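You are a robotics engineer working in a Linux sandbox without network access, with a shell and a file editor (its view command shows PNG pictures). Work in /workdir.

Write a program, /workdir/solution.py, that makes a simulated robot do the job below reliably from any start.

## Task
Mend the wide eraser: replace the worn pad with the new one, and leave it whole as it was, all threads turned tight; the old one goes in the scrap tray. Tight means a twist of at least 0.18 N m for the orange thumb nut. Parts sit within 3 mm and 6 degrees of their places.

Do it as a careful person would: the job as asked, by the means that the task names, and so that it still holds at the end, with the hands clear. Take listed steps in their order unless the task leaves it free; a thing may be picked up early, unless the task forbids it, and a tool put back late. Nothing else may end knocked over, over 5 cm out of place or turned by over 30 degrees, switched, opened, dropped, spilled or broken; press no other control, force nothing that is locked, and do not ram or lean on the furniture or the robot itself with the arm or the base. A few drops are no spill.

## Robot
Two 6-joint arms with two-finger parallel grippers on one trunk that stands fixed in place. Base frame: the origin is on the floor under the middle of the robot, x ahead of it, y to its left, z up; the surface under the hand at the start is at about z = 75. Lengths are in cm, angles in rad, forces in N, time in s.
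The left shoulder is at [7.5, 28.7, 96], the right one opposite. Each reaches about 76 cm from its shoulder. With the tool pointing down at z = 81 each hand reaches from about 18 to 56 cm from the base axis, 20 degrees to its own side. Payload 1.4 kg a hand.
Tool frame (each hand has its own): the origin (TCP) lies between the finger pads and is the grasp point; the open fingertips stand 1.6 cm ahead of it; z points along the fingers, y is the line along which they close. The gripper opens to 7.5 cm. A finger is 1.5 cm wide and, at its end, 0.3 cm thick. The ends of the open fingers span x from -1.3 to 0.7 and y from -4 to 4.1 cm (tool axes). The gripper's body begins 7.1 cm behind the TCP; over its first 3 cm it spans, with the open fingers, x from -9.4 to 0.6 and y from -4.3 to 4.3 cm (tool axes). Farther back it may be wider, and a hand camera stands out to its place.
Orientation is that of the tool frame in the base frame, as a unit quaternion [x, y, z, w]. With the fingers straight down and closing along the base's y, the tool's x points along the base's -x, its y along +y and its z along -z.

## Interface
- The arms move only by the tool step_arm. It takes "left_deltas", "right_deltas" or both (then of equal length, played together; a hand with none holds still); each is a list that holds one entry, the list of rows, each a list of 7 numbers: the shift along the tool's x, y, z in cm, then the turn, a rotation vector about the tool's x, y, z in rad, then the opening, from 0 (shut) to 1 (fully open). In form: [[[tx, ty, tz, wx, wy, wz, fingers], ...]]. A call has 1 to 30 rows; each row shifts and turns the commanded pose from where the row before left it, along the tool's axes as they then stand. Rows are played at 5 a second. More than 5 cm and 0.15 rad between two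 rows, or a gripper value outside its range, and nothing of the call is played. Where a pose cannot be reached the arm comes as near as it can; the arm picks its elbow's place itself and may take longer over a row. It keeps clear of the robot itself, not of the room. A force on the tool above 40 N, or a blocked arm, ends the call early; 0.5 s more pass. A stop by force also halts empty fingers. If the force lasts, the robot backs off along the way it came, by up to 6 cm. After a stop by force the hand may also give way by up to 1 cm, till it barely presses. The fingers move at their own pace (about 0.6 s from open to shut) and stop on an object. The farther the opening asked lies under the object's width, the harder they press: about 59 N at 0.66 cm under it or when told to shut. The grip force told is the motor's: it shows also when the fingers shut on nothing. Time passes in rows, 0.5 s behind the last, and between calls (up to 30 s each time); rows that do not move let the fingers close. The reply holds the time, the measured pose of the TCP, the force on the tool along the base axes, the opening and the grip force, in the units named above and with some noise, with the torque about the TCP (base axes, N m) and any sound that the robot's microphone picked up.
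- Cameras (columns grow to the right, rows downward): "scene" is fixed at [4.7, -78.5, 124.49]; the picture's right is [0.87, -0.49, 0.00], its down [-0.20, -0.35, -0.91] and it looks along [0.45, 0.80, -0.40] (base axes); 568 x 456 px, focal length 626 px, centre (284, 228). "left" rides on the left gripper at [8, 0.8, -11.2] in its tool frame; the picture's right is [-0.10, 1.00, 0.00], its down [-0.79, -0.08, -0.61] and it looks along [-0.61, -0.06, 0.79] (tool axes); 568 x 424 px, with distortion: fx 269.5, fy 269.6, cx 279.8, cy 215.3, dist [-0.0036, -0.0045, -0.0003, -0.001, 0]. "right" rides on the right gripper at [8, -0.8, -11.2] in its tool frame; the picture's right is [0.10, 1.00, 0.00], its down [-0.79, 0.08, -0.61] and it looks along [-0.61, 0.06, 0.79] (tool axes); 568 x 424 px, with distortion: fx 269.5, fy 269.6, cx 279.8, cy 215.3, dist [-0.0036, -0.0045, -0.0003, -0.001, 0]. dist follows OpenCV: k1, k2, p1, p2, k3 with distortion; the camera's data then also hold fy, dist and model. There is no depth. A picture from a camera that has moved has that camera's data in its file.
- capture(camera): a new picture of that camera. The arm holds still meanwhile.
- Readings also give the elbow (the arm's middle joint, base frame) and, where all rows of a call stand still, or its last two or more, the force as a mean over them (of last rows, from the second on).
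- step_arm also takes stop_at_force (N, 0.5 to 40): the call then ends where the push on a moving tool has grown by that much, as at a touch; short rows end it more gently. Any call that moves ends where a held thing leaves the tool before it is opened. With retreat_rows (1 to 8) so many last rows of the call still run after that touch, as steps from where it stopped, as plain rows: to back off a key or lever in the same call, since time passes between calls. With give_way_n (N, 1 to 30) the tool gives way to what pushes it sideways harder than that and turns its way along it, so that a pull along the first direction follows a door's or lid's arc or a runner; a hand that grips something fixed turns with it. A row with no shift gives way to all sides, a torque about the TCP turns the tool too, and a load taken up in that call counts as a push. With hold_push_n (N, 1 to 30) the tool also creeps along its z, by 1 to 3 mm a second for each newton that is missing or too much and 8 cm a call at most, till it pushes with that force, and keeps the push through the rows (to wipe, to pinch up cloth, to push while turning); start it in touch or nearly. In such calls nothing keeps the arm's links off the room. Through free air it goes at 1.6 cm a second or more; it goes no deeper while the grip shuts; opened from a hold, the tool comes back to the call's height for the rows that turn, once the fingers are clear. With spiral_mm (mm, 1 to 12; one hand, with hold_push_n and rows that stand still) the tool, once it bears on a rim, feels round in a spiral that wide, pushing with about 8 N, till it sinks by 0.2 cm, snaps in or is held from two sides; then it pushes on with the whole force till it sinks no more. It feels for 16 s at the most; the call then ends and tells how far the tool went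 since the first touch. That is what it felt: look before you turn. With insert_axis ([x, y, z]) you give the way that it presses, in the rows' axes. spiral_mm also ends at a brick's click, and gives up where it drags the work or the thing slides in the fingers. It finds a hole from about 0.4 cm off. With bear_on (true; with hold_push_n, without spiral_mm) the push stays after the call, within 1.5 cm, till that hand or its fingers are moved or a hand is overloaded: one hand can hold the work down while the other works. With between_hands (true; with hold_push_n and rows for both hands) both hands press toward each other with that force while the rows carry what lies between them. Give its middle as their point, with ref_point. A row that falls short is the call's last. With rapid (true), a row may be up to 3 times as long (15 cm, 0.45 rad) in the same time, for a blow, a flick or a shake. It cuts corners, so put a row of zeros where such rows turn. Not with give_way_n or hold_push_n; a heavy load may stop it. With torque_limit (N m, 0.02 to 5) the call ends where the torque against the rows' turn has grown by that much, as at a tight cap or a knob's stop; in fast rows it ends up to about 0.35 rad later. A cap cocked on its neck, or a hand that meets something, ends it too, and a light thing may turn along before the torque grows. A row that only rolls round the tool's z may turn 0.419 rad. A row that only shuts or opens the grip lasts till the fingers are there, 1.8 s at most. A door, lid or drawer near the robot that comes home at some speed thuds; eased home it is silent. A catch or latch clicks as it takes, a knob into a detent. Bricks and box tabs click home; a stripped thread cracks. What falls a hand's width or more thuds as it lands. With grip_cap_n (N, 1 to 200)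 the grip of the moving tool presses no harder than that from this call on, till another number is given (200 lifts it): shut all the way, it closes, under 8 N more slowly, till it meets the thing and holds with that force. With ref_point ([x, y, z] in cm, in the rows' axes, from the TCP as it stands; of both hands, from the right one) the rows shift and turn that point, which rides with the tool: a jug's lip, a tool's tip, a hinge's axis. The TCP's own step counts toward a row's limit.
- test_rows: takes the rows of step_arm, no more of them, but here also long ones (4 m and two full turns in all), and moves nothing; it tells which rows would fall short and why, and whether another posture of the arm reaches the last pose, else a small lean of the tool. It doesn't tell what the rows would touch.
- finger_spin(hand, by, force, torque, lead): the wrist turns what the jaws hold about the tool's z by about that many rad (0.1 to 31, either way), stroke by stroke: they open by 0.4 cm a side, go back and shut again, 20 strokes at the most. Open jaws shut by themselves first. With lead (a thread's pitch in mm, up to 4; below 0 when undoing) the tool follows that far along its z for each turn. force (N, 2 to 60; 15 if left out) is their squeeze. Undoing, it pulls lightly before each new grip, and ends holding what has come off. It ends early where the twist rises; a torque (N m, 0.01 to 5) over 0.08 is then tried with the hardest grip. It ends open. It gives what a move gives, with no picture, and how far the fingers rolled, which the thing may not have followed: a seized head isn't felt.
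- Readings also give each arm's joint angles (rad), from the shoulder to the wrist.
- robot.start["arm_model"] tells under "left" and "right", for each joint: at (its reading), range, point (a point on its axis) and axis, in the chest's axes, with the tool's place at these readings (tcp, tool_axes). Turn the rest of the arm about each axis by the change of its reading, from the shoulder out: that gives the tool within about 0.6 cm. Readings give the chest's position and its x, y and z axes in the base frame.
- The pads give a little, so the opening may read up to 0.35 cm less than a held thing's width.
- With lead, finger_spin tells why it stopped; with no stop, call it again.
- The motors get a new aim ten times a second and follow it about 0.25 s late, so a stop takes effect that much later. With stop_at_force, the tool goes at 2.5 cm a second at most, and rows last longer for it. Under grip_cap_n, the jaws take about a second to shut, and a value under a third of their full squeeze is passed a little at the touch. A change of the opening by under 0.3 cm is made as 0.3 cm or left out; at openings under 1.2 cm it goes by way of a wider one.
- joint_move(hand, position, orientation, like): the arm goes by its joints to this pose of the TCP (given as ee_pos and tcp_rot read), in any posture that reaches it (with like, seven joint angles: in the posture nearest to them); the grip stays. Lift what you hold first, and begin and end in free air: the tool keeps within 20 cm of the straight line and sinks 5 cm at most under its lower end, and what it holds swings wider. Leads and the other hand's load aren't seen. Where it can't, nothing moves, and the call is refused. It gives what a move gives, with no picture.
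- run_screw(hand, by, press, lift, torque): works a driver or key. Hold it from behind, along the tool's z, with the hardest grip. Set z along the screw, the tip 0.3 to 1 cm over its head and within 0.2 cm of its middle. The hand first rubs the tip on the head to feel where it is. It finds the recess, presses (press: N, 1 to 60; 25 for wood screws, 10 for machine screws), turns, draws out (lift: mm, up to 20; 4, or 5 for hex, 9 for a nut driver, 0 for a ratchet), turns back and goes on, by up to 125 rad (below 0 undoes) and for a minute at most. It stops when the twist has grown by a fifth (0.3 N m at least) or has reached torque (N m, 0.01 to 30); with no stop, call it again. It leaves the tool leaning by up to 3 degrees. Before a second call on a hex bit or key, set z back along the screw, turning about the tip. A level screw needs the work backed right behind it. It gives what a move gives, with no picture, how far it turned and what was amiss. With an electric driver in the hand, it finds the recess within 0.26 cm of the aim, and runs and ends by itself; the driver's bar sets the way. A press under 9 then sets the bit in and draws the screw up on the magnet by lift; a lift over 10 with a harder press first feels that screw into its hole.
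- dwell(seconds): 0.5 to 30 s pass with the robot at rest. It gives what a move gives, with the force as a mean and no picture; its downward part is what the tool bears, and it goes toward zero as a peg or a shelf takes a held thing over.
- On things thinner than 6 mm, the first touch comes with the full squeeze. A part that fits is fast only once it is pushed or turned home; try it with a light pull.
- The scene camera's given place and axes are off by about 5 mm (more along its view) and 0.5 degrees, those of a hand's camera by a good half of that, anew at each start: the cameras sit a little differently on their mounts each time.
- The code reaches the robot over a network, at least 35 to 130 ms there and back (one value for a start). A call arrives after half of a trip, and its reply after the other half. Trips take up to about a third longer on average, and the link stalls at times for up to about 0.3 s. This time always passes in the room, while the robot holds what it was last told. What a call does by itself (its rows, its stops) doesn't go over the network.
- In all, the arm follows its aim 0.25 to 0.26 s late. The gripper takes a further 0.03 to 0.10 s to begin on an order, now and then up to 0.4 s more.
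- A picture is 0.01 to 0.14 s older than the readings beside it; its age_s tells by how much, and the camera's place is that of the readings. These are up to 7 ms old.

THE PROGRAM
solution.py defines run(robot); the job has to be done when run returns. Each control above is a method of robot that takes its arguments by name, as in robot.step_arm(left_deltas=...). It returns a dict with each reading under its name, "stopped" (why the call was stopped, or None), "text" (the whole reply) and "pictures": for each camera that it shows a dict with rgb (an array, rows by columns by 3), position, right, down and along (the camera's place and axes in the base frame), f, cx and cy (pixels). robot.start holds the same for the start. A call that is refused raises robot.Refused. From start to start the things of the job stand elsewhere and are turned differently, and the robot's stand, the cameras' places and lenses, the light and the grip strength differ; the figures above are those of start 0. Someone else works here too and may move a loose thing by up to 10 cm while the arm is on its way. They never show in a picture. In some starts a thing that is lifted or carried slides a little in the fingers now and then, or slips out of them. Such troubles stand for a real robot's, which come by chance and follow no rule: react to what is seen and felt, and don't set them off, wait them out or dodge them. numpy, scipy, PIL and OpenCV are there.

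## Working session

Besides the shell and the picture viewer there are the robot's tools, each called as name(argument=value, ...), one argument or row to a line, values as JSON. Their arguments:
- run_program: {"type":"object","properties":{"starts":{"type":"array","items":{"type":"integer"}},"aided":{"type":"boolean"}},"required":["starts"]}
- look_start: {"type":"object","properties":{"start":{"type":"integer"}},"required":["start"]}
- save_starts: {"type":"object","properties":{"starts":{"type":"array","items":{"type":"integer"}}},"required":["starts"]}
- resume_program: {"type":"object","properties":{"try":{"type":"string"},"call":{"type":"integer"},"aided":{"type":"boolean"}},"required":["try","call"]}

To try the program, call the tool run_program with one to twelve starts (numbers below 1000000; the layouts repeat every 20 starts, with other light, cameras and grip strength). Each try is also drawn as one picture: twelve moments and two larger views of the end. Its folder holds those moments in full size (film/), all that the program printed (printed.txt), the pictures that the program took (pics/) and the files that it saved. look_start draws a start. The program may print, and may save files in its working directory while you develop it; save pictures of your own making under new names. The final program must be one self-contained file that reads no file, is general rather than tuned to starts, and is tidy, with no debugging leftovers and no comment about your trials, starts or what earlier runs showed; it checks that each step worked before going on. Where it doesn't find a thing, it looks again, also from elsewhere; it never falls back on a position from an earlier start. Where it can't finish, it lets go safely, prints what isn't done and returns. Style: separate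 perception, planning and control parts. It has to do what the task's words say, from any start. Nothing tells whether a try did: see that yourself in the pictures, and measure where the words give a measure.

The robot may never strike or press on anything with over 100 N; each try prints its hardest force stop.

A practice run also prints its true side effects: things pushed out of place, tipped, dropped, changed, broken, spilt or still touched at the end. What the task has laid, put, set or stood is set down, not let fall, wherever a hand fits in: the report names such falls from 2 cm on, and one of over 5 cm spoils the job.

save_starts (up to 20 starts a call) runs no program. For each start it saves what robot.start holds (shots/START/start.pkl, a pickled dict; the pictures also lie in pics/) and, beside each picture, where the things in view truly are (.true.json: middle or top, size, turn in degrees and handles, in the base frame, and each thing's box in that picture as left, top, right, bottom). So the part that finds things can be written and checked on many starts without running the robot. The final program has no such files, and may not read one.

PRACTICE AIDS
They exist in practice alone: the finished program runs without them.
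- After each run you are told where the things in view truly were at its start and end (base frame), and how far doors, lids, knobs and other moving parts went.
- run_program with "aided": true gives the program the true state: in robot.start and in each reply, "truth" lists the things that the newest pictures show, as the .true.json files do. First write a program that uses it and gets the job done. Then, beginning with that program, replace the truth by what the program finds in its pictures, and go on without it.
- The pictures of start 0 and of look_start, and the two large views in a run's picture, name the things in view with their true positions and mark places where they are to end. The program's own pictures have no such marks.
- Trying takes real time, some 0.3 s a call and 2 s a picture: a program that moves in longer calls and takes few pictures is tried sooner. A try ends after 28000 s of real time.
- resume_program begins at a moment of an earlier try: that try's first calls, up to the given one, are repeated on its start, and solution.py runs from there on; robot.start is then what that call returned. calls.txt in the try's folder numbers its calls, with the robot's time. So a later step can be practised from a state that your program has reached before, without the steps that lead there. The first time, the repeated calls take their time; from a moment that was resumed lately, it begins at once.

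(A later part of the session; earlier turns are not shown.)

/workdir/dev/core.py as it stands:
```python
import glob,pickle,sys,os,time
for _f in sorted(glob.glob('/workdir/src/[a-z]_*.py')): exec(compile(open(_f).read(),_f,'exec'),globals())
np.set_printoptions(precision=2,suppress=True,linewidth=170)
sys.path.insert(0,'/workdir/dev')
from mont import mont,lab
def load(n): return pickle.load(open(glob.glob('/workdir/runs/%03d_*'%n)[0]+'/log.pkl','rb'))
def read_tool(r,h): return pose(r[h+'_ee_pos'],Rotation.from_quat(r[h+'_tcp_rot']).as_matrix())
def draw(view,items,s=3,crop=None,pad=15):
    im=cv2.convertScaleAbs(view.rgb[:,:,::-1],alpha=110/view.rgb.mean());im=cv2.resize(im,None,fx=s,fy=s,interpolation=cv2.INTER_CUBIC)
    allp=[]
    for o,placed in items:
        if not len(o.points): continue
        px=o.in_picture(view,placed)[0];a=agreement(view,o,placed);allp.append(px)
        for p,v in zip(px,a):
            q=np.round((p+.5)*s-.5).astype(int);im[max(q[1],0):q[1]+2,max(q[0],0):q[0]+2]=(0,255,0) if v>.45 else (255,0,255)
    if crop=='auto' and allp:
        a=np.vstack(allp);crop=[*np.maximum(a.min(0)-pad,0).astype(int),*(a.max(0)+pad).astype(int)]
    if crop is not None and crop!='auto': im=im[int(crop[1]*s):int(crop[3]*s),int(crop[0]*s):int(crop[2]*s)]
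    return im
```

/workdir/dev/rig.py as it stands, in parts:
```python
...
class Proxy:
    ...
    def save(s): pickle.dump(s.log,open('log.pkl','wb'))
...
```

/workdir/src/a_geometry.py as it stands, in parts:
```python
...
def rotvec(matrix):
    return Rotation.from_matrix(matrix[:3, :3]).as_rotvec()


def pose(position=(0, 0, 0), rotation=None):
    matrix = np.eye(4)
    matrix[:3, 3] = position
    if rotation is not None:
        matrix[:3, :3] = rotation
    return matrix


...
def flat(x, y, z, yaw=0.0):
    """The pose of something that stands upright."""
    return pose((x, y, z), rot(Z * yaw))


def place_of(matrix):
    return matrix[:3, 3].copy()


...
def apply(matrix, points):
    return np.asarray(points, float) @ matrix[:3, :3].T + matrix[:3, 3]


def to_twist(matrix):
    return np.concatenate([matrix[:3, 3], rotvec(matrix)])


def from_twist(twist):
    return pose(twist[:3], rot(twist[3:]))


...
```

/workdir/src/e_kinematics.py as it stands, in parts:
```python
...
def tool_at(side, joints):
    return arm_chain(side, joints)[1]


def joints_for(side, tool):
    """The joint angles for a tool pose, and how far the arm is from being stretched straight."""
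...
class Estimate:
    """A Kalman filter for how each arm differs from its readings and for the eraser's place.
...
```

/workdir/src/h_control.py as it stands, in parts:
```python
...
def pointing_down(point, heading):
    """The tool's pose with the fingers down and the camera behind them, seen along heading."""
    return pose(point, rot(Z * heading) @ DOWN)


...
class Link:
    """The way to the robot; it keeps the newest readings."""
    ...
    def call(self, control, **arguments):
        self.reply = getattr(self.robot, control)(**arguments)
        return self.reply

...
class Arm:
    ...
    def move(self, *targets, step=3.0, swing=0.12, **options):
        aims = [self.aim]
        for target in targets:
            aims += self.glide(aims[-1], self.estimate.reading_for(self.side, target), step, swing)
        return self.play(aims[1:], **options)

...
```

run_program(
  starts=[13,5,6,7],
  aided=true,
)

```text
start 13: the program ran to its end; ended at 65 s after 44 calls; force stops 0; side effects: none; picture: runs/011_start13/film.png
truly, at the start (base frame, cm): wide eraser body middle [35.3, 10.1, 78.8], turned -81.0 degrees; outer felt pad middle [34.6, 14.7, 79.6], turned -81.0 degrees; new pad middle [43.9, 9.5, 77.4], turned 74.0 degrees; outer felt pad middle [36.0, 5.5, 79.6], turned -81.0 degrees; pad frame middle [35.3, 10.1, 78.9], turned -81.0 degrees; thick brass washer middle [33.8, 20.0, 79.7], turned -81.0 degrees; thick brass washer middle [36.8, 0.2, 79.7], turned -81.0 degrees; orange thumb nut middle [33.8, 20.0, 80.8], turned -81.0 degrees; orange thumb nut middle [36.8, 0.2, 80.8], turned -81.0 degrees; worn pad middle [35.3, 10.1, 79.6], turned -81.0 degrees; scrap tray top [43.4, -21.8, 76.3], turned -80.0 degrees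; mending board middle [35.8, 4.3, 75.4], turned -80.0 degrees; scrap tray middle [43.4, -21.8, 77.4], turned -80.0 degrees; eraser leaflet middle [63.6, 22.7, 88.3], turned -75.0 degrees
truly, at the end (base frame, cm): wide eraser body middle [35.3, 10.1, 78.8], turned -81.0 degrees; outer felt pad middle [34.6, 14.7, 79.6], turned -81.0 degrees; new pad middle [43.9, 9.5, 77.4], turned 74.0 degrees; outer felt pad middle [36.0, 5.5, 79.6], turned -81.0 degrees; pad frame middle [35.3, 10.1, 78.9], turned -81.0 degrees; thick brass washer middle [33.8, 20.0, 79.7], turned -81.0 degrees; thick brass washer middle [36.8, 0.2, 79.7], turned -81.0 degrees; orange thumb nut middle [33.8, 20.0, 80.8], turned -81.0 degrees; orange thumb nut middle [36.8, 0.2, 80.8], turned -81.0 degrees; worn pad middle [35.3, 10.1, 79.6], turned -81.0 degrees; scrap tray top [43.4, -21.8, 76.3], turned -80.0 degrees; scrap tray middle [43.4, -21.8, 77.4], turned -80.0 degrees; mending board middle [35.8, 4.3, 75.4], turned -80.0 degrees; eraser leaflet middle [63.6, 22.7, 88.3], turned -75.0 degrees; small whiteboard middle [45.9, 62.0, 75.4], turned -77.0 degrees
Sun Jan  3 13:01:41 2027
real 85.27700519561768 sim 64.5 Sun Jan  3 13:03:06 2027

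start 5: the program ran to its end; ended at 62 s after 44 calls; force stops 0; side effects: none; picture: runs/011_start5/film.png
truly, at the start (base frame, cm): wide eraser body middle [43.3, -7.0, 78.8], turned -93.0 degrees; outer felt pad middle [43.6, -2.3, 79.6], turned -93.0 degrees; new pad middle [30.3, -7.3, 77.4], turned -80.0 degrees; outer felt pad middle [43.1, -11.7, 79.6], turned -93.0 degrees; pad frame middle [43.3, -7.0, 78.9], turned -93.0 degrees; thick brass washer middle [43.8, 3.0, 79.7], turned -93.0 degrees; thick brass washer middle [42.8, -17.0, 79.7], turned -93.0 degrees; orange thumb nut middle [43.8, 3.0, 80.8], turned -93.0 degrees; orange thumb nut middle [42.8, -17.0, 80.8], turned -93.0 degrees; worn pad middle [43.3, -7.0, 79.6], turned -93.0 degrees; scrap tray top [33.6, -35.0, 76.3], turned -102.0 degrees; scrap tray middle [33.6, -35.0, 77.4], turned -102.0 degrees; mending board middle [36.3, -8.0, 75.4], turned -102.0 degrees; small whiteboard middle [68.8, 41.3, 75.4], turned -100.0 degrees
truly, at the end (base frame, cm): wide eraser body middle [43.3, -7.0, 78.8], turned -93.0 degrees; outer felt pad middle [43.6, -2.3, 79.6], turned -93.0 degrees; new pad middle [30.3, -7.3, 77.4], turned -80.0 degrees; outer felt pad middle [43.1, -11.7, 79.6], turned -93.0 degrees; pad frame middle [43.3, -7.0, 78.9], turned -93.0 degrees; thick brass washer middle [43.8, 3.0, 79.7], turned -93.0 degrees; thick brass washer middle [42.8, -17.0, 79.7], turned -93.0 degrees; orange thumb nut middle [43.8, 3.0, 80.8], turned -93.0 degrees; orange thumb nut middle [42.8, -17.0, 80.8], turned -93.0 degrees; worn pad middle [43.3, -7.0, 79.6], turned -93.0 degrees; scrap tray top [33.6, -35.0, 76.3], turned -102.0 degrees; scrap tray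 middle [33.6, -35.0, 77.4], turned -102.0 degrees; mending board middle [36.3, -8.0, 75.4], turned -102.0 degrees; eraser leaflet middle [68.8, -4.3, 88.3], turned -108.0 degrees; folded paper middle [71.1, -34.2, 75.1], its own corners [[65.8, -29.3, 75.0], [64.2, -36.3, 75.2], [76.3, -39.3, 75.2], [77.9, -31.8, 75.0]], 39% lying open; small whiteboard middle [68.8, 41.3, 75.4], turned -100.0 degrees
Sun Jan  3 13:01:44 2027
real 82.8150041103363 sim 62.1 Sun Jan  3 13:03:06 2027

start 6: the program ran to its end; ended at 62 s after 44 calls; force stops 0; side effects: none; picture: runs/011_start6/film.png
truly, at the start (base frame, cm): wide eraser body middle [41.4, 7.8, 78.8], turned -124.0 degrees; outer felt pad middle [44.1, 11.6, 79.6], turned -124.0 degrees; new pad middle [34.5, 34.3, 77.4], turned 144.0 degrees; outer felt pad middle [38.8, 3.9, 79.6], turned -124.0 degrees; pad frame middle [41.4, 7.8, 78.9], turned -124.0 degrees; thick brass washer middle [47.1, 16.0, 79.7], turned -124.0 degrees; thick brass washer middle [35.8, -0.5, 79.7], turned -124.0 degrees; orange thumb nut middle [47.1, 16.0, 80.8], turned -124.0 degrees; orange thumb nut middle [35.8, -0.5, 80.8], turned -124.0 degrees; worn pad middle [41.4, 7.8, 79.6], turned -124.0 degrees; scrap tray top [46.0, -13.9, 76.3], turned -83.0 degrees; mending board middle [39.8, 12.5, 75.4], turned -83.0 degrees; scrap tray middle [46.0, -13.9, 77.4], turned -83.0 degrees; eraser leaflet middle [74.0, 27.9, 88.3], turned -82.0 degrees
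truly, at the end (base frame, cm): wide eraser body middle [41.4, 7.8, 78.8], turned -124.0 degrees; outer felt pad middle [44.1, 11.6, 79.6], turned -124.0 degrees; new pad middle [34.5, 34.3, 77.4], turned 144.0 degrees; outer felt pad middle [38.8, 3.9, 79.6], turned -124.0 degrees; pad frame middle [41.4, 7.8, 78.9], turned -124.0 degrees; thick brass washer middle [47.1, 16.0, 79.7], turned -124.0 degrees; thick brass washer middle [35.8, -0.5, 79.7], turned -124.0 degrees; orange thumb nut middle [47.1, 16.0, 80.8], turned -124.0 degrees; orange thumb nut middle [35.8, -0.5, 80.8], turned -124.0 degrees; worn pad middle [41.4, 7.8, 79.6], turned -124.0 degrees; scrap tray top [46.0, -13.9, 76.3], turned -83.0 degrees; mending board middle [39.8, 12.5, 75.4], turned -83.0 degrees; scrap tray middle [46.0, -13.9, 77.4], turned -83.0 degrees; eraser leaflet middle [74.0, 27.9, 88.3], turned -82.0 degrees
Sun Jan  3 13:01:44 2027
real 82.75929689407349 sim 61.8 Sun Jan  3 13:03:06 2027

start 7: the program ran to its end; ended at 64 s after 44 calls; force stops 0; side effects: none; picture: runs/011_start7/film.png
truly, at the start (base frame, cm): wide eraser body middle [26.0, 14.4, 78.8], turned -109.0 degrees; outer felt pad middle [27.5, 18.8, 79.6], turned -109.0 degrees; new pad middle [21.4, 37.1, 77.4], turned 1.0 degrees; outer felt pad middle [24.5, 10.0, 79.6], turned -109.0 degrees; pad frame middle [26.0, 14.4, 78.9], turned -109.0 degrees; thick brass washer middle [29.2, 23.9, 79.7], turned -109.0 degrees; thick brass washer middle [22.8, 4.9, 79.7], turned -109.0 degrees; orange thumb nut middle [29.2, 23.9, 80.8], turned -109.0 degrees; orange thumb nut middle [22.8, 4.9, 80.8], turned -109.0 degrees; worn pad middle [26.0, 14.4, 79.6], turned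 -109.0 degrees; scrap tray top [40.6, -9.5, 76.3], turned -77.0 degrees; scrap tray middle [40.6, -9.5, 77.4], turned -77.0 degrees; mending board middle [31.4, 16.1, 75.4], turned -77.0 degrees; eraser leaflet middle [60.2, 31.1, 88.3], turned -87.0 degrees
truly, at the end (base frame, cm): wide eraser body middle [26.0, 14.4, 78.8], turned -109.0 degrees; outer felt pad middle [27.5, 18.8, 79.6], turned -109.0 degrees; new pad middle [21.4, 37.1, 77.4], turned 1.0 degrees; outer felt pad middle [24.5, 10.0, 79.6], turned -109.0 degrees; pad frame middle [26.0, 14.4, 78.9], turned -109.0 degrees; thick brass washer middle [29.2, 23.9, 79.7], turned -109.0 degrees; thick brass washer middle [22.8, 4.9, 79.7], turned -109.0 degrees; orange thumb nut middle [29.2, 23.9, 80.8], turned -109.0 degrees; orange thumb nut middle [22.8, 4.9, 80.8], turned -109.0 degrees; worn pad middle [26.0, 14.4, 79.6], turned -109.0 degrees; scrap tray top [40.6, -9.5, 76.3], turned -77.0 degrees; mending board middle [31.4, 16.1, 75.4], turned -77.0 degrees; scrap tray middle [40.6, -9.5, 77.4], turned -77.0 degrees; eraser leaflet middle [60.2, 31.1, 88.3], turned -87.0 degrees
Sun Jan  3 13:01:42 2027
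real 86.36305069923401 sim 63.7 Sun Jan  3 13:03:09 2027
```

```bash
cd /workdir; cat > /tmp/a.py <<'EOF'
import pickle,numpy as np,glob
np.set_printoptions(precision=1,suppress=True,linewidth=200,formatter={'float':lambda x:'%5.1f'%x})
for f in sorted(glob.glob('runs/01[01]_*/rec.pkl')):
    rec=pickle.load(open(f,'rb'))
    for h in('left','right'):
        e=np.array([(d[h][0]-q)*1e3 for tag,t,q,d in rec if tag=='ramp'])
        up=e[4:9].mean(0);dn=e[17:].mean(0)
        s=f[5:17]+h[0]+' fric '+str((dn-up)/2)+' bias '+str((dn+up)/2)
        for T in('dith1','dith2','appr'):
            p=np.array([d[h][2]*10 for tag,t,q,d in rec if tag==T]);s+=' %s m%s sd%.1f'%(T,p.mean(0),np.sqrt(p[:,:2].var(0,ddof=1).sum()))
        print(s)
EOF
python3 /tmp/a.py
```

```text
010_start0/rl fric [  3.0   6.8   1.1   2.3   4.7   3.0] bias [  1.8  -1.2   1.3   0.1   0.5   1.4] dith1 m[  0.3  -0.2  -0.2] sd1.1 dith2 m[  0.7  -0.6   0.0] sd0.7 appr m[  2.0  -0.1   3.0] sd0.7
010_start0/rr fric [  4.1   5.3   0.1   2.9   4.4   5.1] bias [ -0.3   0.2   3.4  -1.1  -0.6  -0.3] dith1 m[ -0.4  -0.3  -0.0] sd0.8 dith2 m[ -0.4  -0.5   0.0] sd0.9 appr m[  1.5  -0.0   3.0] sd1.2
010_start1/rl fric [  2.5   6.1   0.8   3.9   4.3   5.4] bias [  0.9  -1.9   1.1   1.3   2.0   0.3] dith1 m[ -0.7   0.0   0.0] sd0.2 dith2 m[ -0.6  -0.1   0.5] sd0.5 appr m[  1.3   0.3   3.6] sd0.7
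010_start1/rr fric [  3.1   4.9   1.4   2.1   5.0   4.9] bias [  1.4   1.3   1.6   0.2   1.8   2.2] dith1 m[ -0.5  -0.2  -0.3] sd0.6 dith2 m[ -0.1   0.4  -0.5] sd0.5 appr m[  1.0  -0.3   2.1] sd0.8
010_start2/rl fric [  2.8   6.4   0.9   3.0   4.7   4.8] bias [  1.0  -1.5   0.8   0.1  -1.2  -1.0] dith1 m[ -0.3   0.4   0.6] sd0.9 dith2 m[ -0.2  -0.4   0.8] sd0.5 appr m[  1.3   0.4   2.7] sd0.7
010_start2/rr fric [  3.4   6.3   1.4   4.5   3.4   4.5] bias [ -0.1   0.9   1.6  -0.9   0.3   0.6] dith1 m[ -0.5   0.1  -0.1] sd0.7 dith2 m[ -0.1  -0.0  -0.0] sd0.6 appr m[  1.2  -0.5   1.9] sd0.6
011_start13/l fric [  1.5   3.8   1.2   3.2   2.8   2.6] bias [  0.9  -0.2   1.8  -0.1   1.9   1.9] dith1 m[  0.5  -1.1  -0.9] sd1.5 dith2 m[ -0.1  -0.4  -0.4] sd1.0 appr m[  2.1   0.2   2.9] sd1.1
011_start13/r fric [  2.2   5.9   1.3   1.7   3.6   3.6] bias [ -0.9  -1.1   2.6  -1.5  -1.1  -1.1] dith1 m[ -1.3  -0.6   0.1] sd0.6 dith2 m[ -0.7  -0.4   0.0] sd0.7 appr m[  0.5   0.5   2.4] sd1.0
011_start5/rl fric [  3.1   6.0   0.9   2.9   2.9   3.9] bias [  1.1  -3.4   4.4  -3.8   1.5   0.1] dith1 m[ -0.1   0.1  -0.3] sd1.0 dith2 m[  0.1  -0.6  -0.1] sd0.6 appr m[  1.3   0.7   2.3] sd0.4
011_start5/rr fric [  2.3   8.0   0.9   4.3   3.4   3.3] bias [  1.8  -0.7   1.3  -0.5   3.2   1.8] dith1 m[ -0.2  -0.0  -0.1] sd0.7 dith2 m[ -0.2   0.0  -0.2] sd0.7 appr m[  1.1  -0.6   2.2] sd0.7
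011_start6/rl fric [  3.0   6.0   2.9   4.1   4.5   5.0] bias [ -0.7   0.4  -0.9   1.8  -1.5  -1.8] dith1 m[ -0.3  -0.7   0.1] sd1.4 dith2 m[  1.1   0.7  -0.8] sd1.8 appr m[  1.9  -0.3   2.3] sd1.1
011_start6/rr fric [  2.5   4.5   4.3   2.9   2.9   2.8] bias [ -1.7  -1.7   3.8  -2.3   0.1   0.7] dith1 m[ -0.5  -0.3  -0.4] sd0.9 dith2 m[ -0.3  -0.1  -0.1] sd0.8 appr m[  1.3  -0.1   3.4] sd1.3
011_start7/rl fric [  2.6   5.7   2.7   2.0   2.5   3.5] bias [  0.4   0.5  -0.5   1.0  -0.9  -1.4] dith1 m[ -0.4  -0.3  -0.2] sd0.6 dith2 m[ -0.2  -0.4   0.2] sd1.2 appr m[  1.7   0.3   2.8] sd0.6
011_start7/rr fric [  4.5   5.4   0.3   2.8   5.4   5.4] bias [  0.7   2.9  -0.4   1.6  -1.1   0.0] dith1 m[ -0.0   0.2  -0.5] sd0.6 dith2 m[ -0.0   0.8  -0.7] sd0.9 appr m[  1.5   0.1   2.0] sd0.7
```

```bash
cd /workdir; cat > solution.py <<'EOF'
import sys;sys.path.insert(0,'/workdir/dev')
from rig import *
def run(robot):
    p=Proxy(robot);link=Link(p);est=Estimate();A={h:Arm(link,h,est) for h in SIDES};h='left';a=A[h]
    def play(qs,**o):
        rows=[]
        for q in qs:
            aim=tool_at(h,q0+q);rows.append([*to_twist(inv(a.aim)@aim).tolist(),1.0]);a.aim=aim
        r=link.call('step_arm',left_deltas=[rows],**o)
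        return (np.array(r[h+'_joint angles'])[:6] if 0 else joints_for(h,a.reading)[0])-q0-qs[-1]
    one=np.ones(6)
    def ramp(tag,**o):
        e=np.array([play([one*v*1e-3],**o) for v in [*range(4,29,4),*range(24,-1,-4)]])*1e3
        up=e[4:7].mean(0);dn=e[-3:].mean(0);print(tag,'fric',(dn-up)/2,'bias',(dn+up)/2,link.reply['t'])
    def cart(tag,**o):
        base=a.aim.copy();out=[]
        for ax in (0,1):
            e=[]
            for v in [*range(1,9),*range(7,-1,-1)]:
                a.play([pose(np.eye(3)[ax]*v*.1)@base],**o);e.append((place_of(a.reading)-place_of(base))[ax]*10)
            print(tag,ax,np.array(e))
    a.move(pointing_down([38,22,92],0));q0=joints_for(h,a.aim)[0]
    ramp('plain');ramp('rapid',rapid=True);cart('plain')
    a.move(pointing_down([33.8,20,86],0.15));q0=joints_for(h,a.aim)[0]
    ramp('plain');ramp('rapid',rapid=True);cart('plain')
    a.move(pointing_down([33.8,20,86],1.7));q0=joints_for(h,a.aim)[0]
    ramp('plain');ramp('rapid',rapid=True);cart('plain')
    print(link.reply['text'])
    p.save()
EOF
```

```text
(no output)
```

run_program(
  starts=[13],
  aided=true,
)

```text
start 13: the program ran to its end; ended at 152 s after 183 calls; force stops 0; side effects: none; picture: runs/012_start13/film.png
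truly, at the start (base frame, cm): wide eraser body middle [35.3, 10.1, 78.8], turned -81.0 degrees; outer felt pad middle [34.6, 14.7, 79.6], turned -81.0 degrees; new pad middle [43.9, 9.5, 77.4], turned 74.0 degrees; outer felt pad middle [36.0, 5.5, 79.6], turned -81.0 degrees; pad frame middle [35.3, 10.1, 78.9], turned -81.0 degrees; thick brass washer middle [33.8, 20.0, 79.7], turned -81.0 degrees; thick brass washer middle [36.8, 0.2, 79.7], turned -81.0 degrees; orange thumb nut middle [33.8, 20.0, 80.8], turned -81.0 degrees; orange thumb nut middle [36.8, 0.2, 80.8], turned -81.0 degrees; worn pad middle [35.3, 10.1, 79.6], turned -81.0 degrees; scrap tray top [43.4, -21.8, 76.3], turned -80.0 degrees; mending board middle [35.8, 4.3, 75.4], turned -80.0 degrees; scrap tray middle [43.4, -21.8, 77.4], turned -80.0 degrees; eraser leaflet middle [63.6, 22.7, 88.3], turned -75.0 degrees
truly, at the end (base frame, cm): wide eraser body middle [35.3, 10.1, 78.8], turned -81.0 degrees; outer felt pad middle [34.6, 14.7, 79.6], turned -81.0 degrees; new pad middle [43.9, 9.5, 77.4], turned 74.0 degrees; outer felt pad middle [36.0, 5.5, 79.6], turned -81.0 degrees; pad frame middle [35.3, 10.1, 78.9], turned -81.0 degrees; thick brass washer middle [33.8, 20.0, 79.7], turned -81.0 degrees; thick brass washer middle [36.8, 0.2, 79.7], turned -81.0 degrees; orange thumb nut middle [33.8, 20.0, 80.8], turned -81.0 degrees; orange thumb nut middle [36.8, 0.2, 80.8], turned -81.0 degrees; worn pad middle [35.3, 10.1, 79.6], turned -81.0 degrees; scrap tray top [43.4, -21.8, 76.3], turned -80.0 degrees; mending board middle [35.8, 4.3, 75.4], turned -80.0 degrees; eraser leaflet middle [63.6, 22.7, 88.3], turned -75.0 degrees; scrap tray middle [43.4, -21.8, 77.4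], turned -80.0 degrees
plain fric [3.9  5.5  3.51 4.65 5.15 6.34] bias [ 1.1   1.72  1.05  0.22 -0.74  1.45] 13.1
rapid fric [3.46 7.68 0.49 3.72 4.87 7.22] bias [ 0.72  2.17 -1.33  1.01 -1.15  1.08] 24.8
plain 0 [-0.3  1.5  2.2  3.1  4.   4.5  6.5  7.4  7.4  7.4  5.5  5.5  3.7  2.4  0.9 -0.4]
plain 1 [1.2 1.4 2.  3.5 3.5 5.4 5.5 5.8 6.2 4.8 5.2 4.  3.5 3.4 2.5 1. ]
plain fric [1.08 4.29 2.05 3.24 3.24 3.79] bias [ 2.76 -1.59  1.71 -1.47  0.66  2.98] 63.3
rapid fric [5.51 5.49 0.38 4.67 4.49 7.24] bias [ 1.25 -2.27  1.32 -0.4   1.85  1.15] 75.0
plain 0 [-1.  -0.6 -0.2  2.7  3.3  3.3  5.2  6.8  6.9  6.6  5.   3.3  1.8  1.8  0.7  1. ]
plain 1 [1.6 2.  2.8 3.7 4.7 6.8 7.2 7.3 6.4 6.4 5.9 5.7 4.2 3.4 2.3 1.6]
plain fric [4.93 4.17 2.78 2.77 4.07 5.59] bias [ 1.37 -0.29  0.1   3.17  0.98  1.89] 115.3
rapid fric [1.51 1.44 4.77 2.12 4.59 3.35] bias [ 1.03 -0.42 -0.24  3.26 -0.42  0.79] 126.7
plain 0 [-1.4 -0.   1.8  2.3  2.6  4.4  5.6  6.3  6.6  6.6  4.8  4.9  3.2  2.2  0.8  0.7]
plain 1 [0.7 2.1 2.9 4.  5.5 6.7 6.7 8.5 7.7 7.9 7.1 5.3 4.  3.1 2.6 1.2]
t: 152.4
left_ee_pos: [33.67, 20.12, 86.03]
left_tcp_rot: [0.751, -0.661, -0.002, -0.002]
left_wrist_force: [-0.4, -0.3, 0.4]
left_torque: [0.01, 0.0, -0.02]
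left_opening: 7.49
left_gripper_force: 0.0
left_joint angles: [0.204, 0.134, 0.0, 2.176, 0.831, 1.578, 1.902]
left_elbow: [11.39, 28.9, 122.2]
right_ee_pos: [26.63, -6.17, 98.1]
right_tcp_rot: [-0.002, 1.0, 0.0, 0.002]
right_wrist_force: [-0.2, -1.3, 1.3]
right_torque: [-0.04, -0.02, 0.03]
right_opening: 7.49
right_gripper_force: 0.0
right_joint angles: [0.763, 0.279, 0.0, 1.501, 1.358, 1.573, 0.759]
right_elbow: [12.69, -23.59, 121.39]
left joints allow a turn about the tool's z of: [4.189, 0.0]
chest position: [-0.0, 0.0, 95.99]
chest axes: [[1.0, 0.0, 0.0], [0.0, 1.0, 0.0], [0.0, 0.0, 1.0]]
```

```bash
cd /workdir; cat > /tmp/a.py <<'EOF'
import sys;sys.path.insert(0,'/workdir/dev')
from core import *
L=load(8);prev=L[0][2]
for i,(n,k,r) in enumerate(L[1:62],1):
    if n!='step_arm': print(i,n);continue
    T=read_tool(prev,'left');A=T.copy()
    for row in k['left_deltas'][0]: A=A@from_twist(np.array(row[:6]))
    N=read_tool(r,'left')
    print(i,len(k['left_deltas'][0]),r['t'],'cmd',10*(place_of(A)-place_of(T)),1e3*rotvec(A[:3,:3]@T[:3,:3].T),'got',10*(place_of(N)-place_of(T)),1e3*rotvec(N[:3,:3]@T[:3,:3].T),r['left_wrist_force'])
    prev=r
EOF
python3 /tmp/a.py
```

```text
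1 7 185.0 cmd [ 3.44 -7.46  1.86] [ 202.75   -2.17 2390.91] got [ 4.3 -8.4  2.1] [ 189.73  -13.86 2383.07] [2.8, -1.7, -0.5]
2 capture
3 1 186.6 cmd [-1.14  0.06  0.88] [-3.66  1.75 17.64] got [-1.2  0.2  0.2] [-5.95  3.32 12.38] [1.9, -1.1, -1.4]
4 1 187.4 cmd [-0.29 -0.08  0.74] [ 0.55 -0.48  8.97] got [-1.9  0.3  0.2] [ 1.91  4.28 10.09] [-0.6, -0.2, -1.7]
5 1 188.2 cmd [ 1.04 -0.3   0.59] [-0.77 -3.45  1.89] got [-0.2  0.2 -0.1] [-0.17  1.98  1.99] [-0.1, 0.0, -1.7]
6 1 189.0 cmd [ 1.18 -0.44  0.66] [-0.66 -4.83  0.5 ] got [0.7 0.  0.8] [ 0.42 -1.99  3.96] [0.0, 0.6, 0.2]
7 1 189.8 cmd [ 0.69 -0.43  0.1 ] [-0.96 -3.42 -2.27] got [ 1.3 -0.6  0.7] [-1.47 -4.22  0.08] [-0.8, -0.2, -0.7]
8 1 190.6 cmd [-0.23 -0.01 -0.38] [ 0.09 -0.48 -2.31] got [ 0.9 -0.4 -0.2] [-1.55 -4.22 -1.91] [0.5, 0.2, -0.6]
9 1 191.5 cmd [-0.85  0.27 -0.23] [ 1.21  2.46 -0.97] got [-1.  -0.5  0.2] [-0.08 -0.   -1.98] [-2.8, 0.6, -0.4]
10 1 192.3 cmd [-0.15  0.62 -0.38] [1.28 2.45 0.42] got [0.  0.8 0.2] [0.08 0.   1.98] [-0.6, -1.2, -0.8]
11 capture
12 1 193.6 cmd [-0.74 -0.28 -0.58] [ 0.99  2.69 -2.21] got [0. 0. 0.] [0. 0. 0.] [0.3, 0.3, 0.0]
13 1 194.4 cmd [-0.74 -0.28 -0.58] [ 0.99  2.69 -2.21] got [ 0.  -0.4  0. ] [0. 0. 0.] [1.3, 0.6, 0.4]
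14 1 195.2 cmd [-0.74 -0.01 -0.59] [ 0.99  2.69 -2.21] got [-0.7  0.5 -0.8] [-0.25  1.98  0.  ] [2.1, -0.1, -0.3]
15 1 196.0 cmd [-0.25 -0.36 -0.02] [ 1.17  1.3  -2.21] got [-1.1 -0.9 -0.2] [ 1.57  2.24 -4.04] [0.5, 0.2, 0.3]
16 1 196.8 cmd [0.52 0.28 0.12] [ 0.07 -0.27  0.62] got [0.4 0.1 0.1] [-1.98 -0.25  0.08] [-0.8, 0.0, -0.1]
17 1 198.6 cmd [0. 0. 0.] [0. 0. 0.] got [0.9 0.4 0.2] [ 1.98  0.25 -0.08] [1.0, -0.6, 0.6]
18 capture
19 5 200.7 cmd [ 0.38  1.68 24.84] [-1.12 -3.18  1.94] got [-1.6  0.8 21.8] [3.05 8.43 1.83] [0.6, -0.8, -1.5]
20 capture
21 capture
22 1 202.1 cmd [ -0.13   0.57 -10.74] [-0.18  0.47  4.21] got [ 3.2 -0.8 -5.8] [ -2.29 -14.38  -1.85] [0.2, -0.2, 0.5]
23 1 202.9 cmd [-1.31  0.26 -1.32] [-0.72  4.03  2.51] got [-1.2  1.  -2.4] [1.2  8.18 5.88] [-0.3, 0.2, -0.2]
24 1 203.7 cmd [-0.48 -0.45  0.36] [-1.57 -1.69 -1.61] got [-2.8  0.5 -2.6] [ 1.56  2.25 -4.04] [0.8, -0.5, -0.8]
25 1 204.5 cmd [ 1.49 -0.81  2.18] [-2.67 -3.26  1.21] got [ 0.9 -0.8  1.6] [-3.88 -0.51  2.15] [-1.6, 0.9, -0.8]
26 1 205.3 cmd [ 0.86 -0.24  1.06] [ 0.05 -2.9  -0.29] got [ 1.5 -0.3  1.4] [-1.73 -2.24  0.08] [-0.4, 0.5, 0.1]
27 capture
28 1 206.6 cmd [-0.41 -0.17  0.16] [ 1.1  -1.42 -0.42] got [0.7 0.1 0.1] [ 0.25 -1.98  0.  ] [-0.3, 0.1, -0.4]
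29 1 207.4 cmd [-0.9  -0.24  0.09] [ 0.93 -0.03 -0.41] got [-0.6 -0.7  0. ] [-0.33  1.98 -1.98] [1.4, 0.2, 0.7]
30 1 208.2 cmd [-0.48  0.26  0.09] [ 1.17 -1.42  0.97] got [-0.4  0.9 -0.1] [2.06 0.25 1.9 ] [0.7, -0.3, 0.1]
31 1 209.0 cmd [-0.2  -0.38  0.16] [-0.29 -1.6  -0.35] got [-2.3 -0.1  0.3] [-1.56 -4.22 -1.9 ] [-2.0, -0.8, 0.2]
32 1 209.8 cmd [ 1.41 -0.31 -0.06] [0.82 1.35 0.98] got [0.1 0.3 0.1] [0. 0. 0.] [1.0, 0.2, -1.0]
33 1 210.6 cmd [ 1.34 -0.52 -0.13] [0.82 1.35 0.98] got [ 3.2 -0.5  2.3] [-1.24 -4.22  6.03] [-1.9, 0.4, 0.2]
34 1 211.4 cmd [-0.9  -0.17 -1.74] [ 1.67  4.3  -3.24] got [-0.4  0.2 -0.9] [ 1.83  0.25 -4.04] [-1.0, 0.0, -0.1]
35 1 212.2 cmd [-0.62 -0.31 -1.11] [ 0.4   4.13 -0.41] got [-1.  -0.8 -1.7] [ 4.42 12.66 -0.22] [2.0, -0.3, -0.6]
36 8 214.4 cmd [ -0.25   0.08 -18.05] [0. 0. 0.] got [  1.6   0.2 -14.4] [-1.39 -4.22  2.06] [-0.9, 1.2, 4.0]
37 capture
38 4 215.9 cmd [ 0.1   2.78 20.41] [-1.9  -2.99 -0.06] got [ 0.7  1.9 13.6] [ 4.22 -1.47 -0.17] [2.3, -1.2, -0.4]
39 capture
40 1 217.2 cmd [ 0.43  0.89 -2.04] [-0.26 -0.38 -4.23] got [ 0.1  0.5 -0.5] [0. 0. 0.] [1.6, -0.5, 0.4]
41 1 218.1 cmd [-1.28 -0.97  0.96] [-4.86 -1.03 -4.53] got [-2.3  0.3  0. ] [-1.89 -2.22 -3.89] [1.6, -0.5, -0.3]
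42 1 218.8 cmd [ 0.33 -1.17  0.96] [-3.54  0.53 -1.8 ] got [-0.7 -0.2  0.6] [-5.04  5.39 -8.01] [-0.4, 0.5, -1.3]
43 1 219.7 cmd [ 0.82 -1.03  0.54] [ 0.01 -3.26  3.78] got [ 0.4 -0.2  0. ] [-1.98 -0.24  0.08] [-0.8, -0.9, -0.9]
44 1 220.4 cmd [ 0.54 -0.89  0.54] [ 1.39 -3.08  3.72] got [ 1.5 -1.9  1.5] [-1.17 -6.19  2.07] [3.1, -0.4, 0.0]
45 1 221.2 cmd [-0.52  0.45 -0.5 ] [2.2  1.27 2.3 ] got [-0.1  0.2  0.4] [-1.75 -0.16  6.28] [0.0, 0.6, -0.6]
46 1 222.1 cmd [-0.45  0.31 -0.78] [ 3.4   1.41 -2.1 ] got [-0.2 -0.3 -0.2] [ 1.65  2.23 -2.07] [-1.4, -0.3, 0.5]
47 1 222.9 cmd [-0.31  0.52 -0.64] [ 2.24 -0.16 -0.65] got [0.2 0.6 0.1] [-1.65 -2.23  2.07] [0.9, -0.3, -0.7]
48 1 223.7 cmd [-0.45  0.09 -0.71] [ 3.39  1.4  -2.1 ] got [-0.1 -0.4 -0.6] [10.42 -2.71 -0.38] [1.1, 0.0, -0.1]
49 capture
50 1 224.9 cmd [-0.52 -0.02 -0.42] [-3.89  3.18 -3.16] got [-0.5 -0.3  0.2] [-6.68  3.15 -5.96] [0.8, 0.3, 0.2]
51 1 225.8 cmd [-0.17  0.19 -0.56] [0.79 0.99 1.01] got [ 0.1  0.3 -0.1] [0. 0. 0.] [-0.2, -0.1, -0.1]
52 1 226.6 cmd [-0.24 -0.02 -0.49] [0.79 0.99 1.01] got [-0.8  0.2 -0.5] [ 1.66  2.23 -2.06] [0.2, -0.4, 0.5]
53 1 227.4 cmd [ 0.32 -0.16 -0.14] [-0.37 -0.57  2.46] got [0. 0. 0.] [0. 0. 0.] [0.8, 0.6, 0.2]
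54 1 228.2 cmd [ 0.32 -0.16 -0.14] [-0.37 -0.57  2.46] got [ 0.1 -0.3 -0.9] [ 0.49 -1.91  6.19] [0.2, -0.6, 0.5]
55 1 229.0 cmd [0.25 0.05 0.49] [-0.7   0.76 -1.88] got [-0.1  0.   0. ] [0. 0. 0.] [-0.7, -0.5, 0.2]
56 1 229.8 cmd [0.32 0.05 0.49] [-0.7   0.76 -1.88] got [0. 0. 0.] [0. 0. 0.] [-0.1, -0.6, 1.0]
57 1 230.6 cmd [0.32 0.05 0.49] [-0.7   0.76 -1.88] got [-0.7  0.6  0.6] [-2.48  3.72  0.08] [-1.0, 0.2, -0.4]
58 8 232.8 cmd [ -0.16   0.03 -18.06] [0. 0. 0.] got [  1.2   0.4 -14.3] [ 1.9   0.25 -2.07] [0.9, 0.7, 5.7]
59 capture
60 4 234.3 cmd [ 0.68  2.04 19.76] [ 0.94 -3.62  1.26] got [-0.8  2.  13. ] [3.8  2.48 1.82] [-0.3, -0.2, -0.8]
61 capture
```

```bash
cd /workdir; cat > /tmp/a.py <<'EOF'
import sys;sys.path.insert(0,'/workdir/dev')
from core import *
L=load(8)
for t in L[-1][2]['truth']: print(t)
import json
for s in range(20):
    T={}
    for f in glob.glob(f'shots/{s}/pics/*.true.json'):
        J=json.load(open(f));J=J if isinstance(J,list) else J.get('things',J)
        for t in J:
            if 'centre' in t: T.setdefault(t['name'],{})[tuple(t['centre'])]=t
    d=lambda c:'%.0f/%.0f'%(norm(np.array(c[:2])-[6,30]),norm(np.array(c[:2])-[6,-30]))
    b=list(T['wide eraser body'].values())[0];B=list(T['mending board'].values())[0];Bp=flat(*B['centre'],np.radians(B['yaw']))
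    print(s,'yaw %.0f'%b['yaw'],'mid',d(b['centre']),'nuts',[d(c) for c in sorted(T['orange thumb nut'],key=lambda c:-c[1])],'new',[d(c) for c in T.get('new pad',[])],'tray',[d(c) for c in T.get('scrap tray',[])],'on board',apply(inv(Bp),b['centre'])[:2],'%.0f'%(b['yaw']-B['yaw']),[apply(inv(Bp),c)[:2] for k in('new pad','scrap tray','eraser leaflet') for c in T.get(k,[])])
EOF
python3 /tmp/a.py
```

```text
{'name': 'wide eraser body', 'centre': [35.1, 10.5, 78.8], 'size': [23.6, 6.0, 5.8], 'yaw': -79.0, 'tilt': 0, 'foot_top_z': [75.9, 81.7]}
{'name': 'outer felt pad', 'centre': [34.3, 15.1, 79.6], 'size': [4.0, 4.8, 3.1], 'yaw': -79.0, 'tilt': 0, 'foot_top_z': [78.1, 81.2]}
{'name': 'new pad', 'centre': [43.9, 9.5, 77.4], 'size': [4.0, 4.8, 3.1], 'yaw': 74.0, 'tilt': 0, 'foot_top_z': [75.9, 79.0]}
{'name': 'outer felt pad', 'centre': [36.0, 5.9, 79.6], 'size': [4.0, 4.8, 3.1], 'yaw': -79.0, 'tilt': 0, 'foot_top_z': [78.1, 81.2]}
{'name': 'pad frame', 'centre': [35.1, 10.5, 78.9], 'size': [23.2, 5.3, 0.8], 'yaw': -79.0, 'tilt': 0, 'foot_top_z': [78.5, 79.3]}
{'name': 'thick brass washer', 'centre': [33.3, 20.3, 79.7], 'size': [2.2, 2.2, 0.8], 'yaw': -79.0, 'tilt': 0, 'foot_top_z': [79.3, 80.1]}
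{'name': 'thick brass washer', 'centre': [37.0, 0.7, 79.7], 'size': [2.2, 2.2, 0.8], 'yaw': -79.0, 'tilt': 0, 'foot_top_z': [79.3, 80.1]}
{'name': 'orange thumb nut', 'centre': [33.5, 20.5, 82.5], 'size': [2.6, 2.6, 1.5], 'yaw': 28.0, 'tilt': 0, 'foot_top_z': [81.8, 83.3]}
{'name': 'orange thumb nut', 'centre': [37.0, 0.7, 80.8], 'size': [2.6, 2.6, 1.5], 'yaw': -79.0, 'tilt': 0, 'foot_top_z': [80.1, 81.6]}
{'name': 'worn pad', 'centre': [35.1, 10.5, 79.6], 'size': [4.0, 4.8, 3.1], 'yaw': -79.0, 'tilt': 0, 'foot_top_z': [78.1, 81.2]}
{'name': 'scrap tray', 'top': [43.4, -21.8, 76.3], 'size': [14.0, 12.0], 'yaw': -80.0}
{'name': 'mending board', 'centre': [35.8, 4.3, 75.4], 'size': [76.0, 32.0, 0.9], 'yaw': -80.0, 'tilt': 0, 'foot_top_z': [75.0, 75.9]}
{'name': 'scrap tray', 'centre': [43.4, -21.8, 77.4], 'size': [15.0, 13.0, 3.0], 'yaw': -80.0, 'tilt': 0, 'foot_top_z': [75.9, 78.9]}
{'name': 'eraser leaflet', 'centre': [63.6, 22.7, 88.3], 'size': [42.0, 19.3, 26.5], 'yaw': -75.0, 'tilt': 0, 'foot_top_z': [75.0, 101.5]}
{'name': 'small whiteboard', 'centre': [45.9, 62.0, 75.4], 'size': [30.0, 21.0, 0.8], 'yaw': -77.0, 'tilt': 0, 'foot_top_z': [75.0, 75.7]}
0 yaw -91 mid 53/50 nuts ['48/57', '60/46'] new ['33/66'] tray ['71/38'] on board [0.22 9.42] -6 [array([-30.47,   2.77]), array([26.95,  2.86]), array([-19.14,  29.08])]
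1 yaw -102 mid 46/30 nuts ['39/39', '54/23'] new ['38/49'] tray ['70/22'] on board [-5.85 -3.85] 23 [array([-25.66,  -7.47]), array([17.39,  9.86]), array([-12.52,  34.45])]
2 yaw -99 mid 47/64 nuts ['47/73', '50/56'] new ['34/55'] tray ['58/45'] on board [-8.13  7.34] -12 [array([-8.5 , -7.37]), array([17.9 ,  1.47])]
3 yaw -111 mid 43/48 nuts ['41/57', '47/39'] new ['38/70'] tray ['56/32'] on board [-2.94 -0.17] -8 [array([-27.93,  -1.73]), array([19.05,  0.6 ])]
4 yaw -102 mid 40/52 nuts ['38/61', '44/44'] new ['29/51'] tray ['60/30'] on board [-5.56  4.37] -4 [array([-9.77, -5.92]), array([27.02,  3.19])]
5 yaw -93 mid 53/44 nuts ['46/50', '60/39'] new ['45/33'] tray ['71/28'] on board [-2.43  6.64] 9 [array([ 0.56, -6.01]), array([26.97,  2.97])]
6 yaw -124 mid 42/52 nuts ['43/62', '43/42'] new ['29/70'] tray ['59/43'] on board [4.86 1.02] -41 [array([-22.28,  -2.6 ]), array([26.96,  2.94]), array([-11.12,  35.82])]
7 yaw -109 mid 25/49 nuts ['24/59', '30/39'] new ['17/69'] tray ['53/40'] on board [ 0.44 -5.64] -32 [array([-22.71,  -5.02]), array([27.01,  3.21]), array([-8.14, 31.44])]
8 yaw -77 mid 57/48 nuts ['49/51', '65/47'] new ['32/59'] tray ['74/38'] on board [0.9 7.6] 13 [array([-27.9,  -4.6]), array([27.1,  3. ])]
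9 yaw -128 mid 55/48 nuts ['55/57', '56/39'] new ['57/75'] tray ['76/40'] on board [-1.16  0.34] -30 [array([-28.74,  11.21]), array([26.98,  2.78])]
10 yaw -54 mid 44/55 nuts ['35/57', '53/54'] new ['31/75'] tray ['60/43'] on board [3.44 3.71] 31 [array([-28.03,  -2.57]), array([27.07,  3.05]), array([-9.28, 28.22])]
11 yaw -95 mid 65/48 nuts ['59/52', '71/45'] new ['46/51'] tray ['79/36'] on board [-0.46  7.62] 9 [array([-17.9 ,  -4.67]), array([27.02,  3.23])]
12 yaw -84 mid 48/51 nuts ['42/57', '55/46'] new ['34/60'] tray ['69/44'] on board [1.41 0.25] 4 [array([-17.43,  -6.3 ]), array([27.02,  3.06])]
13 yaw -81 mid 35/50 nuts ['30/57', '43/43'] new ['43/55'] tray ['64/38'] on board [-5.8   0.51] -1 [array([-3.71,  8.88]), array([27.02,  2.95]), array([-13.29,  30.57])]
14 yaw -103 mid 33/43 nuts ['29/52', '40/34'] new ['35/65'] tray ['59/27'] on board [-1.38 -4.07] -4 [array([-21.73,   4.25]), array([26.94,  3.15]), array([-11.25,  30.11])]
15 yaw -36 mid 50/42 nuts ['40/40', '60/46'] new ['38/55'] tray ['70/42'] on board [6.21 0.21] 41 [array([-12.52,   4.43]), array([27.04,  2.89])]
16 yaw -39 mid 24/55 nuts ['15/58', '34/53'] new ['29/76'] tray ['44/45'] on board [-9.88 -1.27] 39 [array([-29.37,   7.57]), array([11.17,  5.4 ]), array([-7.26, 28.84])]
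17 yaw -46 mid 39/54 nuts ['29/56', '48/53'] new ['30/67'] tray ['63/47'] on board [-0.45 -0.5 ] 29 [array([-18.96,   0.73]), array([27.05,  2.8 ]), array([-14.19,  31.65])]
18 yaw -66 mid 42/50 nuts ['34/55', '51/47'] new ['43/69'] tray ['60/43'] on board [5.27 1.42] 13 [array([-10.66,  12.26]), array([26.95,  2.91])]
19 yaw -103 mid 42/59 nuts ['41/68', '44/50'] new ['24/61'] tray ['57/48'] on board [-6.87  4.49] -24 [array([-21.82,  -7.98]), array([15.98,  4.13]), array([-11.36,  29.1 ])]
```

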